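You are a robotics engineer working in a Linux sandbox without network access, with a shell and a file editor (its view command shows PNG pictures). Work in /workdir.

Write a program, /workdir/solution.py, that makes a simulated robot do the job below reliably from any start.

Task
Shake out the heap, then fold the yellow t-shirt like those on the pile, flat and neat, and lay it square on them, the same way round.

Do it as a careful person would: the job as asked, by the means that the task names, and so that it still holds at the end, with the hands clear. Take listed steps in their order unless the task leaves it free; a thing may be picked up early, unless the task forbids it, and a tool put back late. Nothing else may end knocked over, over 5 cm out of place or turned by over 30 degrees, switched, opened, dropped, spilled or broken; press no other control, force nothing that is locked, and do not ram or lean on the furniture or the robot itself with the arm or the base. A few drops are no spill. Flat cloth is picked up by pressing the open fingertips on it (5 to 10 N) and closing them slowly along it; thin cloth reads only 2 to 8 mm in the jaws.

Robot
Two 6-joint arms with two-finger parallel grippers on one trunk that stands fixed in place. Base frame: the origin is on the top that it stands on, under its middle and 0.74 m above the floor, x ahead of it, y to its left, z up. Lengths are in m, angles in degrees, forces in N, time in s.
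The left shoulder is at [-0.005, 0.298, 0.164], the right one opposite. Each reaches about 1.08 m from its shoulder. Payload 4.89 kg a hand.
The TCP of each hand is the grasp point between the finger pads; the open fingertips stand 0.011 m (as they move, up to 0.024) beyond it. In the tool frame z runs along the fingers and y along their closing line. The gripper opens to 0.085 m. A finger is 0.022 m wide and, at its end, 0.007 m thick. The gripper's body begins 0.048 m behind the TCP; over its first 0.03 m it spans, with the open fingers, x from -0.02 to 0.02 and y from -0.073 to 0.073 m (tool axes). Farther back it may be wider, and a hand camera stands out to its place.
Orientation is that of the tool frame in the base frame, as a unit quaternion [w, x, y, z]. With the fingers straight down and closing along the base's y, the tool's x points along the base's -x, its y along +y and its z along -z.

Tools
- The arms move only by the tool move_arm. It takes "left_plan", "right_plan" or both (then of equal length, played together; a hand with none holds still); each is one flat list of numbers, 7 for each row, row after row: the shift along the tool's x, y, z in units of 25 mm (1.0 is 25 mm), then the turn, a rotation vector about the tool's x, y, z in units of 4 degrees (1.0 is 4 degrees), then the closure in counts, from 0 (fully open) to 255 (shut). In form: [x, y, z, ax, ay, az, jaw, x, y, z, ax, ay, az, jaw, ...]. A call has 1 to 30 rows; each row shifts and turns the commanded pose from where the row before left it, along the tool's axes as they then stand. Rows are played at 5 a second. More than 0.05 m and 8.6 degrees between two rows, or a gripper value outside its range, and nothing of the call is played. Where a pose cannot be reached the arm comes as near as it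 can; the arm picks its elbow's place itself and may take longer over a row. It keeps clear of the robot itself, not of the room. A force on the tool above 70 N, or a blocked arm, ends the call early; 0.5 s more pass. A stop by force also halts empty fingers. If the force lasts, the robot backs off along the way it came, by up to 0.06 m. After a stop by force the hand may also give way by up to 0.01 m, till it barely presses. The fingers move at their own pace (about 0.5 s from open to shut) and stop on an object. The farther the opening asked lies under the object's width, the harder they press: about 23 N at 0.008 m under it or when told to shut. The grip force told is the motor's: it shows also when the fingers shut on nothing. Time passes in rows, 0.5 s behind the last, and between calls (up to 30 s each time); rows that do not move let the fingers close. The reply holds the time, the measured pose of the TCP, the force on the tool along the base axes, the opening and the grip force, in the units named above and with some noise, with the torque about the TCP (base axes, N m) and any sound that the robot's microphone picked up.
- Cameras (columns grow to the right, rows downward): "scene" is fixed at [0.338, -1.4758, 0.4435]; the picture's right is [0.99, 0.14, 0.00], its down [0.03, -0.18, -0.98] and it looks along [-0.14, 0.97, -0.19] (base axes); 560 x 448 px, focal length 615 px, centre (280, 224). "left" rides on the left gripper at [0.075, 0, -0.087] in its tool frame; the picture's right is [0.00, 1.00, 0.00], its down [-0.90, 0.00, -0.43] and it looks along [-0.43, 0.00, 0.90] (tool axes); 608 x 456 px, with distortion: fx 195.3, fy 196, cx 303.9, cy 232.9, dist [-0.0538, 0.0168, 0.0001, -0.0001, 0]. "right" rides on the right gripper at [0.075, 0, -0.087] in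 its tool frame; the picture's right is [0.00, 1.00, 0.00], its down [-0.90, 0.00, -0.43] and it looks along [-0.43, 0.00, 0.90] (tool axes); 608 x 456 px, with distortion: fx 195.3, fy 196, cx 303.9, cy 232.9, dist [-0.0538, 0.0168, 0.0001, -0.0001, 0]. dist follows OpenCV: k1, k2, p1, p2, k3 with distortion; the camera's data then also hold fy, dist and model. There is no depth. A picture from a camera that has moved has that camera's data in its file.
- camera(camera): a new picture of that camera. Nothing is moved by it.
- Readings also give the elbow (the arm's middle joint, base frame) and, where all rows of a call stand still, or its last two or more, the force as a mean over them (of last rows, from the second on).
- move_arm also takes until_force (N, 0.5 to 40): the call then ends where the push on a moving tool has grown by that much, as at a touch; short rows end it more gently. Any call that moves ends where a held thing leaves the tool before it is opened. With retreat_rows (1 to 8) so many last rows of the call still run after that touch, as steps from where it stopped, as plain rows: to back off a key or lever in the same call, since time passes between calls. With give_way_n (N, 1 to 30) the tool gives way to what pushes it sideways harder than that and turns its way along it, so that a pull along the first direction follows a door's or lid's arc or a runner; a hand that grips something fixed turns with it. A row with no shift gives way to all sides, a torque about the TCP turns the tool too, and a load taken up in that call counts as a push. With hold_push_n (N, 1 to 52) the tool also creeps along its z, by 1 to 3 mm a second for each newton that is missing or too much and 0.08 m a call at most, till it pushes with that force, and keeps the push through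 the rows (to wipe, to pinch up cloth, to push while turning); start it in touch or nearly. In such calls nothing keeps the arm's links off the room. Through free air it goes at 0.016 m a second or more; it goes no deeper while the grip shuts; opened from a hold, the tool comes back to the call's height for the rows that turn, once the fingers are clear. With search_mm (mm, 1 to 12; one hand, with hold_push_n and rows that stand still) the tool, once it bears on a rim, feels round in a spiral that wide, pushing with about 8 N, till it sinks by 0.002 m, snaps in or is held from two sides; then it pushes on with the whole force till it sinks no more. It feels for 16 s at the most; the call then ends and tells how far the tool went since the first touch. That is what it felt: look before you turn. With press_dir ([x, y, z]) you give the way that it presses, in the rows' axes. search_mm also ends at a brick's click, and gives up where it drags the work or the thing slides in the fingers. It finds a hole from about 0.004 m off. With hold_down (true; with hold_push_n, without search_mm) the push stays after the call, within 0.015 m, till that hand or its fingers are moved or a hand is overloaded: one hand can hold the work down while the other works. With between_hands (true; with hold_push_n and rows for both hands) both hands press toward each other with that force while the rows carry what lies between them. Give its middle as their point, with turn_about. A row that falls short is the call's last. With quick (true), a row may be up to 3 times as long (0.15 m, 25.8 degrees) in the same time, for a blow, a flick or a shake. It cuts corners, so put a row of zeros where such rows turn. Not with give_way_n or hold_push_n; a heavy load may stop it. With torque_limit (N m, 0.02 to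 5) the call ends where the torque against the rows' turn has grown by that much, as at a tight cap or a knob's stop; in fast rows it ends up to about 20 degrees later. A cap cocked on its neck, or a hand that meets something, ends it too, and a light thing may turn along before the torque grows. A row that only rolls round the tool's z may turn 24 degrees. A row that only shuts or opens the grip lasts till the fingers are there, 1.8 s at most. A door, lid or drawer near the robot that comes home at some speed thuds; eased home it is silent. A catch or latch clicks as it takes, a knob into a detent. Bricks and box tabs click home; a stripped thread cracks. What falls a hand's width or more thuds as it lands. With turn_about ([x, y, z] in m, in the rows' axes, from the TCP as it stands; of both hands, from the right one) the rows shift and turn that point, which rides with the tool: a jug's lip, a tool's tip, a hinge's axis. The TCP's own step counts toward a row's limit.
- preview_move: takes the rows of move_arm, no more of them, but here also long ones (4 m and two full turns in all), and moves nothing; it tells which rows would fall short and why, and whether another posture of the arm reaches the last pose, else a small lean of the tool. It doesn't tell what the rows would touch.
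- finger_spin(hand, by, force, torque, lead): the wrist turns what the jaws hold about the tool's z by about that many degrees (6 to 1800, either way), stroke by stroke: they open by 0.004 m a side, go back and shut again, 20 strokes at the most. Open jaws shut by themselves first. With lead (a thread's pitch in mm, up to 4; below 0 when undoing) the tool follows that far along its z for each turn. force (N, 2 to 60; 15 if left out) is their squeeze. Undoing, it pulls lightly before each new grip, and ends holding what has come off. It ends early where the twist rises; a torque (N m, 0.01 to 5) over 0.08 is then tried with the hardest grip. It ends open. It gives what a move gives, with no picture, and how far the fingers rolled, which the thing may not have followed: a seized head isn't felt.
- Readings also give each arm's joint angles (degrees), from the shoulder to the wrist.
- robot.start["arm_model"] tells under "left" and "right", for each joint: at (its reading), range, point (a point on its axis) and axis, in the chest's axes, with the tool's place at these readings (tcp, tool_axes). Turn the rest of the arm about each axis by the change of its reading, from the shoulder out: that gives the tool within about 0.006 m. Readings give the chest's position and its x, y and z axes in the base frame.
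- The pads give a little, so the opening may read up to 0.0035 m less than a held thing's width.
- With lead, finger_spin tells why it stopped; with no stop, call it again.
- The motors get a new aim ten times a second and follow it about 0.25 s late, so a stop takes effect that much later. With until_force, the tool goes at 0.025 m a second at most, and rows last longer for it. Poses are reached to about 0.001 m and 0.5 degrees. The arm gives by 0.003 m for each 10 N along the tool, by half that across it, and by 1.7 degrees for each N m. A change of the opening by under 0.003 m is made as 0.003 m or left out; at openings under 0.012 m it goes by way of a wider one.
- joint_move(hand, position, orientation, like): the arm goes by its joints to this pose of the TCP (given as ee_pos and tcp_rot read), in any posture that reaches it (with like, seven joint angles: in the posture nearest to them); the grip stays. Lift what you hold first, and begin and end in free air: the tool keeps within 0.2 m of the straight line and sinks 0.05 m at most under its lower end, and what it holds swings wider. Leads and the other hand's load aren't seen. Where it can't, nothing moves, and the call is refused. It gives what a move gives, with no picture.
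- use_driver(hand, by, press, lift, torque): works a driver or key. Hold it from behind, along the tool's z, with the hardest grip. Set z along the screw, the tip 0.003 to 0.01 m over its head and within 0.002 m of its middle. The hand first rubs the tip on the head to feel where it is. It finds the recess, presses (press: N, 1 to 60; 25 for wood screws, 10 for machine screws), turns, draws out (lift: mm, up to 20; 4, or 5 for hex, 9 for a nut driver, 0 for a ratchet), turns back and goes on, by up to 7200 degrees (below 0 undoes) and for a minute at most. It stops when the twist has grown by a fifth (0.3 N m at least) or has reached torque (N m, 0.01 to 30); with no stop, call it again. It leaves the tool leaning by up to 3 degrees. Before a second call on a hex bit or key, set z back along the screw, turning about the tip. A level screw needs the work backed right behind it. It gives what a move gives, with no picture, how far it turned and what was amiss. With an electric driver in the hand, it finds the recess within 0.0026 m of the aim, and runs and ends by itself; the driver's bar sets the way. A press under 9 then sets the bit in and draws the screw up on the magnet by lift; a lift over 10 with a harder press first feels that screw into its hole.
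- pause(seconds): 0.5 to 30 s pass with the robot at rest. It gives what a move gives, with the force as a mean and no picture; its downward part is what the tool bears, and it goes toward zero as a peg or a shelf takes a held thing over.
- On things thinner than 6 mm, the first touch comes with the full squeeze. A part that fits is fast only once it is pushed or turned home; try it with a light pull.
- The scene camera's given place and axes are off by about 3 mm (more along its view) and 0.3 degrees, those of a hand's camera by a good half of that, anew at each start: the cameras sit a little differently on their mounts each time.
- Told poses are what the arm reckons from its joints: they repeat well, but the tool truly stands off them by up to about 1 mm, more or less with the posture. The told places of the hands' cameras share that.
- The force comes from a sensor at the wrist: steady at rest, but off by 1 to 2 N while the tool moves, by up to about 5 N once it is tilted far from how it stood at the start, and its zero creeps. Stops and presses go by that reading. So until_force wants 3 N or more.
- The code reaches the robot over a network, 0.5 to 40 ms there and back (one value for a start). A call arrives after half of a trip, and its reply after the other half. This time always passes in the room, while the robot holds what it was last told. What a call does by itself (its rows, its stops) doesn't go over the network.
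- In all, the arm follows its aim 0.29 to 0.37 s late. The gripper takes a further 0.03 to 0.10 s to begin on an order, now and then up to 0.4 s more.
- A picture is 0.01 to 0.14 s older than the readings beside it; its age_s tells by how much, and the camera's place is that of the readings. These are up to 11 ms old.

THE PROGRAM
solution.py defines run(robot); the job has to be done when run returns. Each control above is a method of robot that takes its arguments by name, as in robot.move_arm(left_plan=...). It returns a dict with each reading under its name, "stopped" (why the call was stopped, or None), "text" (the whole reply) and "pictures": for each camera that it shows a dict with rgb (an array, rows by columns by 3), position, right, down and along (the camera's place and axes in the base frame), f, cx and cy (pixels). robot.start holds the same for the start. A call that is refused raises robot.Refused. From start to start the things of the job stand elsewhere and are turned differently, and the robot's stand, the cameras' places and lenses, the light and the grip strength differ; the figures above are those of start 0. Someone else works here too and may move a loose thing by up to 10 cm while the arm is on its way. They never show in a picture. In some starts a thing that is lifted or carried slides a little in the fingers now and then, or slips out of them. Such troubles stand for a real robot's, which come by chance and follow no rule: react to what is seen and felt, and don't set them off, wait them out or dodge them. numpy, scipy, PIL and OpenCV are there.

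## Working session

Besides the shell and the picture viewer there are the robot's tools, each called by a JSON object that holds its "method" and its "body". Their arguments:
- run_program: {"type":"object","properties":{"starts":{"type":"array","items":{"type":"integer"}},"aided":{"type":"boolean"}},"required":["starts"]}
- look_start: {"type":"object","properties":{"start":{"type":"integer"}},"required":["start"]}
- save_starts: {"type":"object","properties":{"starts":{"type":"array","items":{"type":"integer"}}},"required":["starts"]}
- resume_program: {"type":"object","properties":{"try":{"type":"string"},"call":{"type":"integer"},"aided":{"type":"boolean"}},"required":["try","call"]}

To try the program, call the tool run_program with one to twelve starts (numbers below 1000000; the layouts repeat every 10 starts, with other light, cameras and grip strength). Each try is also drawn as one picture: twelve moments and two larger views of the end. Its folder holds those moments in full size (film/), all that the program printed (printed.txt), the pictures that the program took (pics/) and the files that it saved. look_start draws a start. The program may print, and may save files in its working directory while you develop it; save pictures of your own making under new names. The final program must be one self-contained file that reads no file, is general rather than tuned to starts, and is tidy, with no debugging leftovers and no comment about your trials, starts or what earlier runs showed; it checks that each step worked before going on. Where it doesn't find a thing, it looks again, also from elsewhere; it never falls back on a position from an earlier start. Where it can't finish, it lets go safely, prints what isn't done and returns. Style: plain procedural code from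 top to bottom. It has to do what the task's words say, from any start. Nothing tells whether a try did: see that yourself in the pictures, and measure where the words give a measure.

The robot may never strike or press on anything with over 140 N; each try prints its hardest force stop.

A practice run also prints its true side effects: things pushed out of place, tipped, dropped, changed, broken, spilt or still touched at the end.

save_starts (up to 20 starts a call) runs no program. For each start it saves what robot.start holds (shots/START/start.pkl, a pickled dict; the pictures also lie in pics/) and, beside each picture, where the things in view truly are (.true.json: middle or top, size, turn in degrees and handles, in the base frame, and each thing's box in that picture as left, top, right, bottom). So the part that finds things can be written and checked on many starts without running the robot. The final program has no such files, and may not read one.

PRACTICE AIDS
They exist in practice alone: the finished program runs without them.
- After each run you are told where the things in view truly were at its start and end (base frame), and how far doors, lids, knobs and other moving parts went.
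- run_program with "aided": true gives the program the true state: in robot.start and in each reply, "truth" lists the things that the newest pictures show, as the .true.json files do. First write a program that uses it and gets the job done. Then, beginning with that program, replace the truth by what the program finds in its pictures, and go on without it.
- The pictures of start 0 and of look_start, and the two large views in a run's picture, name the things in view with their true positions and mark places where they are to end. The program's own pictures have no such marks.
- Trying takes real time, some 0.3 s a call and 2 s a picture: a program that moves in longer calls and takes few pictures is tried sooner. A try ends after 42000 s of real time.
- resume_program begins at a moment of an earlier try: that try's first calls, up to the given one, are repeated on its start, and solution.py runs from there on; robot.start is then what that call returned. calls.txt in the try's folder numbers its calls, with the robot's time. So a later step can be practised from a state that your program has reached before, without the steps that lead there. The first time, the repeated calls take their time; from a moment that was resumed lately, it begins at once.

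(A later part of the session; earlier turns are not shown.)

```bash
cd /workdir/dev; cat mock.py; cat arm.py; cat exp.py; cat f2.py f3.py
```

```text
"""Mock robot on the offline cloth."""
import os; os.environ['OPENBLAS_NUM_THREADS']='1'; os.environ['OMP_NUM_THREADS']='1'
import sys, pickle, time, numpy as np, cv2
cv2.setNumThreads(1)
from scipy.spatial.transform import Rotation as Rot
from cloth import Cloth
import rend, vis
ST=pickle.load(open('/workdir/shots/0/start.pkl','rb')); AM=ST['arm_model']; IDX=[0,1,3,4,5,6]; HANDS=('left','right')
def rotm(v):
    a=np.sqrt(v@v)
    if a<1e-9: return np.eye(3)
    x,y,z=v/a; K=np.array([[0,-z,y],[z,0,-x],[-y,x,0]]); return np.eye(3)+np.sin(a)*K+(1-np.cos(a))*K@K
def rotv(R):
    v=np.array([R[2,1]-R[1,2],R[0,2]-R[2,0],R[1,0]-R[0,1]])/2; s=np.sqrt(v@v); return v*(np.arctan2(s,(np.trace(R)-1)/2)/s if s>1e-9 else 1)
MD={h:(np.array(AM[h]['point'])[IDX]+[0,0,0.164],np.array(AM[h]['axis'])[IDX],np.array(AM[h]['at'])[IDX],np.array(AM[h]['tcp'])+[0,0,0.164],Rot.from_matrix(np.array(AM[h]['tool_axes']).T).as_matrix(),np.array(AM[h]['range'])[IDX]) for h in HANDS}
def fk(h,q):
    Pn,Ax,at,tcp,T,_=MD[h]; R=np.eye(3); t=np.zeros(3); pts=[]; axs=[]
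    for p,a,d in zip(Pn,Ax,np.radians(q-at)):
        pts.append(R@p+t); axs.append(R@a); r=rotm(a/np.sqrt(a@a)*d); t=R@(p-r@p)+t; R=R@r
    return R@tcp+t,R@T,np.array(pts),np.array(axs)
def ik(h,p,R,q):
    q=q.copy(); rg=MD[h][5]
    for _ in range(15):
        P,RR,pts,axs=fk(h,q); e=np.r_[p-P,0.3*rotv(R@RR.T)]
        if e@e<4e-8: break
        J=np.r_[np.cross(axs,P-pts).T,0.3*axs.T]; dq=np.degrees(J.T@np.linalg.solve(J@J.T+1e-4*np.eye(6),e)); q=np.clip(q+dq*min(1,15/np.abs(dq).max()),rg[:,0],rg[:,1])
    return q,np.sqrt(e@e)
def tip(g): return np.sqrt(0.0568**2-(g/2-0.0054)**2)-0.0325
def body(h,q,gap):
    p,R,J,A=fk(h,q); n=(J[1]-J[0])/np.linalg.norm(J[1]-J[0]); x,y,z=R.T; el=J[2]+n*0.131; G=(170,170,172); K=(35,35,37)
    C=[('base',J[0]*[1,1,0],J[0]+[0,0,0.02],0.068,K),('shoulder',J[0],J[1]+n*0.01,0.062,K),('upper',J[1],el,0.055,G),('elbow',el+n*0.01,J[2],0.06,K),('fore',J[2],J[3],0.042,G),('w1',J[3]-n*0.01,J[4],0.043,K),
       ('w2',J[4],J[5],0.043,K),('w3',J[5]-z*0.01,p-z*0.115,0.043,K),('cam',p+x*0.075-z*0.095,p+x*0.05-z*0.12,0.02,K)]
    for sg in(1,-1): C+=[('link',p-z*0.09+y*sg*0.025,p-z*0.045+y*sg*(0.022+gap*0.45),0.018,K),('finger',p-z*0.04+y*sg*(gap/2+0.012),p+z*(tip(gap)-0.008)+y*sg*(gap/2+0.004),0.008,K)]
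    return C
MAST=[('mast',np.array([-0.01,-0.02,0.1]),np.array([-0.19,-0.02,0.9]),0.016,(40,50,70)),('foot',np.array([-0.0,0.01,0.0]),np.array([-0.0,0.01,0.03]),0.042,(90,90,90)),('bracket',np.array([-0.07,-0.0,0.115]),np.array([0.015,-0.0,0.115]),0.035,(30,30,40))]
TT=np.linspace(0,1,9)[:,None]
def clear(A,B):
    a=np.array([c[1]+(c[2]-c[1])*TT for c in A]); p=np.array([c[1] for c in B]); d=np.array([c[2] for c in B])-p
    w=a[:,:,None]-p; t=np.clip((w*d).sum(-1)/(d*d).sum(-1),0,1); D=np.linalg.norm(w-t[...,None]*d,axis=-1).min(1)-np.array([c[3] for c in A])[:,None]-np.array([c[3] for c in B]); i,j=np.unravel_index(D.argmin(),D.shape)
    return D[i,j],A[i][0],B[j][0]
class Hand:
    def __init__(s,h):
        s.h=h; s.q=MD[h][2].copy(); s.p,s.R=fk(h,s.q)[:2]; s.f1=[s.p.copy(),s.R.copy()]; s.f2=[s.p.copy(),s.R.copy()]; s.cmd=[s.p.copy(),s.R.copy()]; s.gap=s.want=0.085; s.drop(); s.F=np.zeros(3)
    def drop(s): s.tri=[]; s.w=[]; s.loc=[]; s.fing=[]; s.goal=[]; s.armed=set(); s.shut=False; s.nl={1:0,-1:0}
    def targets(s):
        if not s.tri: return np.zeros((0,3))
        f=np.array(s.fing)[:,None]; return s.p+(np.array(s.loc)+np.abs(f)*[0,0,tip(s.gap)]+f*[0,s.gap/2,0])@s.R.T
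class Refused(Exception): pass
def heap(cl,seed):
    f='/tmp/heap_%d_%d.npy'%(cl.N,seed)
    if not os.path.exists(f):
        rs=np.random.RandomState(seed); cl.flat(0.3,0,0,rs.choice([1,-1]))
        for rep in range(2):
            t=[]
            while not len(t): _,t,w=cl.cast(cl.X[rs.randint(cl.N)]+[0.002,0.001,1],np.array([0,0,-1.]))
            t,w=t[:2],w[:2]; p=(cl.X[cl.F[t]]*w[...,None]).sum(1)
            for d,T in [((0,0,0.42),1.0)]+[((*rs.randn(2)*0.035,-0.085),0.25) for _ in range(4)]:
                for i in range(int(T/0.02)): q=p+np.array(d)*0.02/T; cl.step(0.02,(t,w,p,q)); p=q
            cl.step(0.8)
        np.save(f,cl.X-np.r_[cl.X[:,:2].mean(0),0])
    return np.load(f)
class Mock:
    Refused=Refused; free=False
    def __init__(s,seed=0,cl=None,state=None,slip=0.0,**kw):
        s.rs=rs=np.random.RandomState(seed); s.cl=cl=cl or Cloth(**kw); s.H={h:Hand(h) for h in HANDS}; s.t=0.; s.awake=0.; s.film=[]; s.filming=0; s.warn={}; s.slip=slip; s.nextfilm=0; s.view=None
        s.pile=(rs.uniform(0.09,0.155),rs.uniform(0.17,0.21),rs.uniform(-21,21))
        if state is None: cl.set(heap(cl,seed)@rotm(np.array([0,0,rs.uniform(0,6.3)])).T+[rs.uniform(0.14,0.19),rs.uniform(-0.21,-0.18),0])
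        elif not isinstance(state,str): cl.set(state)
        cl.pile(*s.pile); s.camerr={h:(rs.randn(3)*0.001,rotm(rs.randn(3)*0.002)) for h in HANDS}; s.cast=np.exp(rs.randn(3)*0.05+rs.randn()*0.12)
        s.start=s.reply(); s.start['arm_model']=AM; s.start['pictures']={h:s.picture(h) for h in HANDS}
    def say(s,k,v):
        if k not in s.warn or s.t-s.warn[k]>5: print('      !! t=%.1f'%s.t,k,v)
        s.warn[k]=s.t
    def reply(s,stopped=None):
        r={'stopped':stopped,'text':'clock','clock':round(s.t,1),'pictures':{}}
        for h,H in s.H.items():
            q=Rot.from_matrix(H.R).as_quat(); r[h+'_ee_pos']=np.round(H.p,4).tolist(); r[h+'_tcp_rot']=[q[3],*q[:3]]
            r[h+'_opening']=round(max(0.002,0.0009*(H.nl[1]+H.nl[-1])) if H.shut and H.tri else H.gap,4); r[h+'_grip_force']=20. if H.want<0.002 else 0.; r[h+'_contact_force']=np.round(H.F,1).tolist()
            r[h+'_joint angles']=np.insert(H.q,2,0).round(1).tolist()
        return r
    def support(s,p):
        x,y,a=s.pile; c,n=np.cos(np.radians(a)),np.sin(np.radians(a)); d=p[:2]-[x,y]
        return 0.042 if abs(d@[c,n])<0.105 and abs(d@[-n,c])<0.086 else 0.0
    def grip(s,H,dt):
        cl=s.cl; x,y,z=H.R.T; cl_up=None
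        if H.want>H.gap+0.002 and H.tri:
            H.drop(); cl.still=0; near=np.linalg.norm(cl.X-H.p,axis=1)<0.09; O=[o for o in s.H.values() if o.tri]
            for _ in range(25): cl.V[near]=0; cl.step(cl.dt,(O[0].tri,O[0].w,O[0].targets(),O[0].targets()) if O else None)
            cl.V[near]=0
        if H.want>H.gap: H.gap=min(H.want,H.gap+0.17*dt); H.armed=set(); H.shut=False; return
        if H.shut or H.want>=H.gap: return
        if (H.p+z*tip(H.gap))[2]<cl.X[:,2].max()+0.01 and np.abs(cl.X-H.p).max(1).min()<0.07:
            for sg in(1,-1):
                for ox in(-0.007,0.007):
                    if (sg,ox) in H.armed: continue
                    o=H.p+z*tip(H.gap)+y*sg*H.gap/2+x*ox; t,k,w=cl.cast(o,np.array([0,0,-1.])); m=(t>-0.045)&(t<0.012+0.002*len(t))
                    if m.any() and t[m].min()<0.002:
                        H.armed.add((sg,ox)); H.nl[sg]=max(H.nl[sg],m.sum())
                        for i,(a,b,c) in enumerate(zip(t[m],k[m],w[m])): H.tri.append(b); H.w.append(c); H.fing.append(sg); H.loc.append(np.array([ox,0,0])+H.R.T@[0,0,-a]); H.goal.append(np.array([ox,0,0])+H.R.T@[0,0,min(-a,-t[m].max()+(m.sum()-1-i)*cl.D*1.1)])
        H.loc=[a+(b-a)*0.25 for a,b in zip(H.loc,H.goal)]
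        n=max(H.nl.values()); stop=max(H.want,min(0.03,2*n*cl.D*0.9)); H.gap=max(min(stop,H.gap),H.gap-0.17*dt)
        L=(cl.X-H.p)@H.R; cl.e['ACC'][(np.abs(L[:,0])<0.025)&(np.abs(L[:,1])<H.gap/2+0.002)&(np.abs(L[:,2])<0.04),:3]=z*cl.g*8*bool(H.tri)+[0,0,cl.g]
        if H.gap<=stop+1e-6 and H.want<0.003:
            H.shut=True
            for ox in(-0.007,0.007):
                for dz in(0.006,0.012,0.02):
                    loc=np.array([ox,0,tip(H.gap)-dz]); t,k,w=cl.cast(H.p+H.R@loc,y)
                    for a,b,c in zip(t,k,w):
                        if abs(a)<H.gap/2+0.005: H.tri.append(b); H.w.append(c); H.fing.append(0); H.loc.append(loc+[0,a,0])
    def tick(s,dt=0.02):
        cl=s.cl; old=[]; moving=False; cl.e['ACC'][:,:3]=[0,0,cl.g]
        for H in s.H.values():
            a=H.targets(); k=1-np.exp(-dt/0.1); p0=H.p.copy(); g0=H.gap
            for f,g in((H.f1,H.cmd),(H.f2,H.f1)): f[0]=f[0]+(g[0]-f[0])*k; f[1]=f[1]@rotm(rotv(f[1].T@g[1])*k)
            H.p,H.R=H.f2[0].copy(),H.f2[1]; H.F=np.zeros(3); z=H.R[:,2]; pen=0
            for sg in(1,-1):
                o=H.p+z*tip(H.gap)+H.R[:,1]*sg*(H.gap/2+0.003); o[2]-=abs(H.R[2,0])*0.011; fl=s.support(o)
                if o[2]<fl+0.03 and not H.tri: fl+=0.0009*len(cl.cast(o,np.array([0,0,-1.]))[0])
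                pen=max(pen,fl-o[2])
            if pen>0: H.p[2]+=pen; H.F[2]=pen*3300
            if H.F[2]>45: s.say('press '+H.h,H.F[2].round())
            s.grip(H,dt); b=H.targets()
            if len(a)!=len(b): a=np.r_[a[:len(b)],b[len(a):]]
            old.append((a,b)); moving|=bool(H.tri) and (np.abs(a-b).max()>2e-5 or g0!=H.gap)
            if H.shut and H.tri and s.slip and H.p[2]>0.08 and s.rs.rand()<s.slip*dt: print('      (slip %s t=%.1f)'%(H.h,s.t)); H.drop(); H.shut=True; H.gap=0; old[-1]=(a[:0],b[:0]); s.lost=True; moving=True
        if moving: cl.still=0
        Hs=list(s.H.values())
        if cl.still<10:
            X0=cl.X.copy(); tri=Hs[0].tri+Hs[1].tri; s.awake+=dt
            F=cl.step(dt,(tri,Hs[0].w+Hs[1].w,np.r_[old[0][0],old[1][0]],np.r_[old[0][1],old[1][1]]) if tri else None)
            n=len(Hs[0].tri); Hs[0].Fc=F[:n].sum(0); Hs[1].Fc=F[n:].sum(0)
            cl.still=cl.still+1 if np.percentile(np.abs(cl.X-X0),99.5)<0.006*dt else 0
        for H in Hs:
            if H.tri: H.F=H.F+H.Fc
        s.t+=dt
        if os.environ.get('XC') and cl.still<10:
            c=cl.crossings()
            if (c>0)!=(getattr(s,'xc',0)>0): print('   XC',c,round(s.t,2),[(H.shut,len(H.tri),round(H.gap,3),H.F.round(1).tolist()) for H in Hs],cl.uv[cl.F[cl.e['STAT'][6]]].mean(0).round(3),cl.sd[cl.F[cl.e['STAT'][6]]],cl.uv[cl.E[cl.e['STAT'][7]]].mean(0).round(3),cl.sd[cl.E[cl.e['STAT'][7]]])
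            s.xc=c
        if s.filming and s.t>=s.nextfilm and cl.still<10: s.nextfilm=s.t+s.filming; s.film.append((s.t,cl.X.copy(),[(H.q.copy(),H.p.copy(),H.R.copy(),H.gap) for H in Hs]))
    def check(s):
        B={h:body(h,H.q,H.gap) for h,H in s.H.items()}; d=clear(B['left'],B['right'])
        if d[0]<0.005: s.say('arms',d)
        for h,C in B.items():
            d=clear(C[2:],MAST)
            if d[0]<0.005: s.say('mast '+h,d)
            d=clear(C[6:],C[:3])
            if d[0]<0.005: s.say('self '+h,d)
            for c in C[2:]:
                if max(c[1][0],c[2][0])+c[3]>0.697: s.say('wall '+h,c[0])
                if c[0]!='finger' and min(c[1][2]-s.support(c[1]),c[2][2]-s.support(c[2]))-c[3]<0.002: s.say('table '+h,c[0])
            if abs(s.H[h].q[4])<10: s.say('singular '+h,s.H[h].q.round())
    def wait(s,T):
        for _ in range(int(round(T/0.02))): s.tick()
    def pause(s,seconds): s.wait(seconds); return s.reply()
    def move_arm(s,left_plan=None,right_plan=None,quick=False,until_force=None,**kw):
        plans={h:np.reshape(P,(-1,7)) for h,P in(('left',left_plan),('right',right_plan)) if P is not None}; n=len(next(iter(plans.values()))); assert 0<n<=30; b=3 if quick else 1
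        for P in plans.values(): assert len(P)==n and (np.linalg.norm(P[:,:3],axis=1)<=2*b+1e-6).all() and (np.linalg.norm(P[:,3:6],axis=1)*4<=8.6*b+1e-6).all(),P
        F0={h:s.H[h].F.copy() for h in plans}; stopped=None; s.lost=False; s.wait(0.1); aim={h:[s.H[h].p.copy(),s.H[h].R.copy()] for h in plans}
        for i in range(n):
            T=0.2; goal={}
            for h,P in plans.items():
                H=s.H[h]; p,R=aim[h]; aim[h]=[p+R@P[i,:3]*0.025,R@rotm(np.radians(P[i,3:6]*4))]; q,e=(H.q,0) if s.free else ik(h,*aim[h],H.q)
                if e>0.003: s.say('reach '+h,(round(e,3),q.round(),aim[h][0].round(2)))
                T=max(T,np.abs(q-H.q).max()/(150 if quick else 90)); H.q=q; goal[h]=(H.cmd[0],H.cmd[1],*(fk(h,q)[:2] if e>0.003 else aim[h])); w=0.085*(1-P[i,6]/255)
                if abs(w-H.want)>1e-4 and np.abs(P[i,:6]).max()<0.05: T=max(T,0.9)
                H.want=w
                if until_force: T=max(T,np.linalg.norm(P[i,:3]))
            s.check(); m=int(round(T/0.02))
            for k in range(1,m+1):
                for h,(p,R,p2,R2) in goal.items(): s.H[h].cmd=[p+(p2-p)*k/m,R@rotm(rotv(R.T@R2)*k/m)]
                s.tick()
                if until_force and any(np.linalg.norm(s.H[h].F-F0[h])>until_force for h in plans): stopped='the force on the tool changed by as much as was asked'
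                if s.lost: stopped='the held thing left the tool'
                if max(np.linalg.norm(H.F) for H in s.H.values())>70: stopped='force above 70'; s.say('FORCE',0)
                if stopped: break
            if stopped:
                for h in plans: H=s.H[h]; H.cmd=[H.f1[0].copy(),H.f1[1].copy()]; H.q=ik(h,*H.cmd,H.q)[0]
                break
        s.wait(0.7); return s.reply(stopped)
    def tubes(s,skip=None):
        return [c[1:] for h,H in s.H.items() for c in body(h,H.q,H.gap) if not(h==skip and c[0] in('cam','w3','w2'))]+[c[1:] for c in MAST]
    def picture(s,h):
        H=s.H[h]; ref=ST['pictures']['left']; A=np.array([[0,1,0],[-0.9026,0,-0.4306],[-0.4306,0,0.9026]]); pic={k:ref[k] for k in('f','fy','cx','cy','dist')}
        mk=lambda d,R:dict(pic,position=H.p+H.R@([0.075,0,-0.087]+d),right=H.R@R@A[0],down=H.R@R@A[1],along=H.R@R@A[2])
        rgb=rend.render(mk(*s.camerr[h]),s.cl,s.pile,s.tubes(h),s.rs); return dict(mk(np.zeros(3),np.eye(3)),rgb=np.clip(rgb*s.cast,0,255).astype(np.uint8))
    def camera(s,camera): s.wait(0.04); return {'pictures':{camera:s.picture(camera if camera!='scene' else 'left')},'truth':[s.truth()]}
    def at(s,u,v,sd=1): return s.cl.X[s.cl.near(u,v,sd)].astype(float)
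    def truth(s):
        T=s.cl.T; return dict(own_corners=[s.at(sg*T[k][0],T[k][1]).round(3).tolist() for k in('hem','st') for sg in(-1,1)],neck=s.at(0,0.015,-1).round(3).tolist(),lies_open=0,top_z=round(float(s.cl.X[:,2].max()),3))
    def shot(s,view=None,arms=False,X=None): return rend.render(view or rend.top(),s.cl,s.pile,s.tubes() if arms else (),X=X)
    def frames(s,view,items=None):
        out=[]
        for t,X,hs in (items or s.film):
            tb=[c[1:] for h,(q,p,R,g) in zip(HANDS,hs) for c in body(h,ik(h,p,R,q)[0],g)[7:]]; im=rend.render(view,s.cl,s.pile,tb,X=X); cv2.putText(im,'%.1f'%t,(5,30),0,1,(0,0,0),2); out.append(im)
        return out
def sheet(f,ims,cols,scale=1.0):
    ims=[cv2.resize(i,None,fx=scale,fy=scale,interpolation=cv2.INTER_AREA) for i in ims]; ims+=[ims[0]*0]*(-len(ims)%cols)
    vis.save(f,np.concatenate([np.concatenate(ims[i:i+cols],1) for i in range(0,len(ims),cols)],0))
import numpy as np
SIDE={'left':1.0,'right':-1.0}
UPV=np.array([0,0,1.0])
def unit(v): return v/(np.linalg.norm(v,axis=-1,keepdims=True)+1e-12)
def links(h,p,R,gap=0.04):
    """p (...,3), R (...,3,3) -> ends (...,n,2,3), reach margin, roll"""
    base=np.array([0.06,0.42*SIDE[h],0.164]); x,y,z=R[...,0],R[...,1],R[...,2]
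    w=p-0.242*z; d=w-base; r=np.hypot(d[...,0],d[...,1]); az=np.arctan2(d[...,1],d[...,0])+SIDE[h]*np.arcsin(np.minimum(0.134/r,1))
    f=np.stack([np.cos(az),np.sin(az),0*az],-1); n=SIDE[h]*np.cross(f,UPV); c=SIDE[h]*np.cross(n,z); s5=np.linalg.norm(c,axis=-1); a5=unit(c)
    j4=w-0.1*a5; j3=j4-0.134*n; d=j3-base; L=np.linalg.norm(d,axis=-1,keepdims=True); t=(0.425**2-0.392**2+L*L)/(2*L); u=d/L
    el=base+u*t+np.sqrt(np.maximum(0.425**2-t*t,0))*SIDE[h]*np.cross(n,u); b=base+0*p; sh=b+0.138*n; eo=el+0.138*n; g=gap/2
    E=[(b*[1,1,0],b),(b,sh+0.01*n),(sh,eo),(eo+0.01*n,el),(el,j3),(j3-0.01*n,j4),(j4,w),(w-0.01*z,p-0.115*z),(p+0.075*x-0.095*z,p+0.05*x-0.12*z),(p-0.06*z+(0.02+0.8*g)*y,p-0.06*z-(0.02+0.8*g)*y)]
    roll=np.degrees(np.arctan2((np.cross(-a5,x)*z).sum(-1),(-a5*x).sum(-1)))
    return np.stack([np.stack(e,-2) for e in E],-3),np.minimum.reduce([0.81-L[...,0],L[...,0]-0.125,r-0.145,(s5-0.25)*0.3,(170-np.abs(roll))*0.003]),roll
RAD=np.array([0.068,0.062,0.055,0.06,0.042,0.043,0.043,0.043,0.02,0.02])
MAST=np.array([[[-0.01,-0.02,0.1],[-0.19,-0.02,0.9]],[[0,0.01,0],[0,0.01,0.03]],[[-0.07,0,0.115],[0.015,0,0.115]]]); MR=np.array([0.016,0.042,0.035])
def apart(A,ra,B,rb):
    p=A[...,:,None,0,:]; u=A[...,:,None,1,:]-p; q=B[...,None,:,0,:]; v=B[...,None,:,1,:]-q; w=p-q; dot=lambda a,b:(a*b).sum(-1)
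    uu,uv,vv,uw,vw=dot(u,u),dot(u,v),dot(v,v),dot(u,w),dot(v,w); s=np.clip((uv*vw-vv*uw)/(uu*vv-uv*uv+1e-12),0,1); t=np.clip((uv*s+vw)/vv,0,1); s=np.clip((uv*t-uw)/uu,0,1)
    return (np.linalg.norm(w+u*s[...,None]-v*t[...,None],axis=-1)-ra[:,None]-rb).min((-1,-2))
def single(h,p,R,gap=0.04):
    E,m,_=links(h,p,R,gap)
    return E,np.minimum.reduce([m,apart(E[...,2:,:,:],RAD[2:],MAST,MR),apart(E[...,6:,:,:],RAD[6:],E[...,:3,:,:],RAD[:3]),(0.7-E[...,0].max(-1)-RAD).min(-1),(E[...,2:9,:,2].min(-1)-RAD[2:9]).min(-1)])
if __name__=='__main__':
    import mock
    for h in SIDE:
        for k in range(4):
            q=mock.MD[h][2]+np.random.randn(6)*20; p,R,J,_=mock.fk(h,q); E,m,roll=links(h,p,R); print(h,np.abs(E[4,0]-J[2]).max().round(3),np.abs(E[6,0]-J[4]).max().round(3),roll.round(),q[5].round(),m.round(3))
import sys; sys.path.insert(0,'/workdir/dev')
from mock import *
from multiprocessing import Pool
os.makedirs('/tmp/w',exist_ok=True); os.chdir('/tmp/w')
exec(open('/workdir/dev/lib1.py').read())
def e(a): return np.array([np.cos(np.radians(a)),np.sin(np.radians(a))])
def at(p,z): return np.array([p[0],p[1],z])
def tool(yaw,toward=(0,0)): return down(yaw,(-toward[0],-toward[1]))
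def tcp(p,z,R,gap=0.0): return at(p,z)-R[:,2]*tip(gap)
def begin(seed=0,quiet=True,**kw):
    cl=Cloth(**kw); m=Mock(seed,cl,'keep') if cl.flat(0.4,-0.1) is None else 0; init(m)
    if quiet: m.say=lambda *a:0; m.free=True
    return m,cl
def pinch(G,gap,z=0.0):
    move({h:(tcp(p,0.1,R,gap),R,gap) for h,(p,R) in G.items()},{h:(tcp(p,z+0.011*abs(R[2,0]),R,gap),) for h,(p,R) in G.items()},{h:() for h in G})
    move({**{h:(tcp(p,z+0.011*abs(R[2,0]),R,0),None,0.0) for h,(p,R) in G.items()},'n':2})
def size(cl,yaw):
    a=cl.X[:,:2]@e(yaw); b=cl.X[:,:2]@e(yaw+90); return np.round([np.ptp(a),np.ptp(b),cl.X[:,2].max()],3),cl.crossings()
from exp import *
def letgo(hs):
    move({**{h:(pose(h)[0]-pose(h)[1][:,2]*0.01,None,0.03) for h in hs},'n':2},{h:(pose(h)[0]-pose(h)[1][:,2]*0.08,) for h in hs})
def classic(kw):
    m,cl=begin(**kw); m.pile=(0.12,0.19,0); cl.pile(*m.pile); c=np.array([0.42,-0.1]); cl.flat(*c,180,-1); ims=[]; view=rend.top(0.42,-0.1,2400); W=lambda u,v:c+[v-0.2,u]; f=0.087; w=0.028; gap=0.04
    for sg in(1,-1):
        hs=('right','left') ; pts={hs[0]:(0.238-w,0.12),hs[1]:(0.153-w,0.388)}
        pinch({h:(W(sg*(u+gap/2),v),tool(0)) for h,(u,v) in pts.items()},gap); keys=[]
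        for t in np.linspace(0,1,9)[1:]:
            R=tool(0,(0,sg*50*np.clip(2*t-1,0,1))); k={}
            for h,(u,v) in pts.items():
                r=u-f; a=np.pi*t; k[h]=(tcp(W(sg*(f+r*np.cos(a)+0.008*t),v),0.014*t+0.8*r*np.sin(a),R),R)
            keys.append(k)
        move(*keys); letgo(pts); print(size(cl,0))
    ims.append(m.shot(view))
    pts={'left':0.07,'right':-0.07}; v0=0.008+w; fv=0.212
    pinch({h:(W(u,v0-gap/2),tool(-90*SIDE[h])) for h,u in pts.items()},gap); keys=[]
    for t in np.linspace(0,1,13)[1:]:
        k={}
        for h,u in pts.items():
            R=tool(-90*SIDE[h],(-50*np.clip(2*t-1,0,1),0)); r=fv-v0; a=np.pi*t; k[h]=(tcp(W(u,fv-r*np.cos(a)),0.025*t+0.7*r*np.sin(a),R),R)
        keys.append(k)
    move(*keys); letgo(pts); m.wait(1); ims.append(m.shot(view)); print(size(cl,0))
    ims.append(m.shot(rend.cam((0.7,-0.45,0.25),(0.5,-0.1,0),1100))); np.save('/tmp/pk_%d_%g.npy'%(cl.N,kw['B']),cl.X)
    X=cl.X.copy(); X[:,1]+=0.19-X[:,1].mean(); X[:,0]+=0.33-X[:,0].min(); cl.set(X); m.filming=0.6
    gap=0.06; pinch({'right':((0.33+0.035-gap/2,0.19),tool(90))},gap); R=tool(90,(45,0))
    move({'right':(tcp((0.30,0.19),0.07,R),R)},{'right':(tcp((0.22,0.19),0.09,R),R)},{'right':(tcp((0.12,0.19),0.075,R),R)},{'right':(tcp((0.035,0.19),0.058,R),R)}); letgo(['right']); m.wait(1)
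    ims.append(m.shot(rend.top(0.12,0.19,2400))); print(size(cl,0))
    return ims+m.frames(rend.cam((0.0,-0.3,0.3),(0.25,0.19,0.03),800),m.film[-7:-3])
t=time.time()
sheet('/tmp/f1.png',sum(Pool(2).map(classic,[dict(h=0.016,dt=0.001,B=8e-6),dict(h=0.016,dt=0.001,B=3e-6)]),[]),4,0.75); print(time.time()-t)
from exp import *
def letgo(hs):
    move({**{h:(pose(h)[0]-pose(h)[1][:,2]*0.01,None,0.045) for h in hs},'n':2},{h:(pose(h)[0]-pose(h)[1][:,2]*0.08,) for h in hs})
def one(a):
    kind,B=a; kw=dict(h=0.016,dt=0.001,B=B)
    m,cl=begin(**kw); m.pile=(0.12,0.19,0); cl.pile(*m.pile)
    X=np.load('/tmp/pk_%d_%g.npy'%(cl.N,B)); X[:,1]+=0.19-X[:,1].mean(); X[:,0]+=0.33-X[:,0].min(); cl.set(X); m.filming=0.7
    gap=0.06; pinch({'right':((0.33+0.04-gap/2,0.19),tool(90))},gap); R=tool(90,(45,0)); R0=tool(90); R1=tool(90,(20,0))
    path={'low':[(0.31,0.08,R1),(0.24,0.12,R),(0.12,0.09,R),(0.03,0.058,R)],'high':[(0.42,0.12,R0),(0.42,0.27,R0),(0.22,0.27,R0),(0.19,0.22,R0),(0.08,0.11,R1),(0.03,0.058,R)]}[kind]
    move(*[{'right':(tcp((x,0.19),z,R),R),'step':0.03} for x,z,R in path]); n=len(m.film); letgo(['right']); m.wait(1); print(size(cl,0),cl.X.min(0))
    return m.frames(rend.cam((0.0,-0.3,0.3),(0.25,0.19,0.1),750),[m.film[n-k] for k in((4,3,2) if kind=='low' else (6,4,2))])+[m.shot(rend.top(0.12,0.19,2400))]
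sheet('/tmp/f1.png',sum(Pool(2).map(one,[('low',8e-6),('high',8e-6),('low',3e-6),('high',3e-6)]),[]),4,0.65)
```

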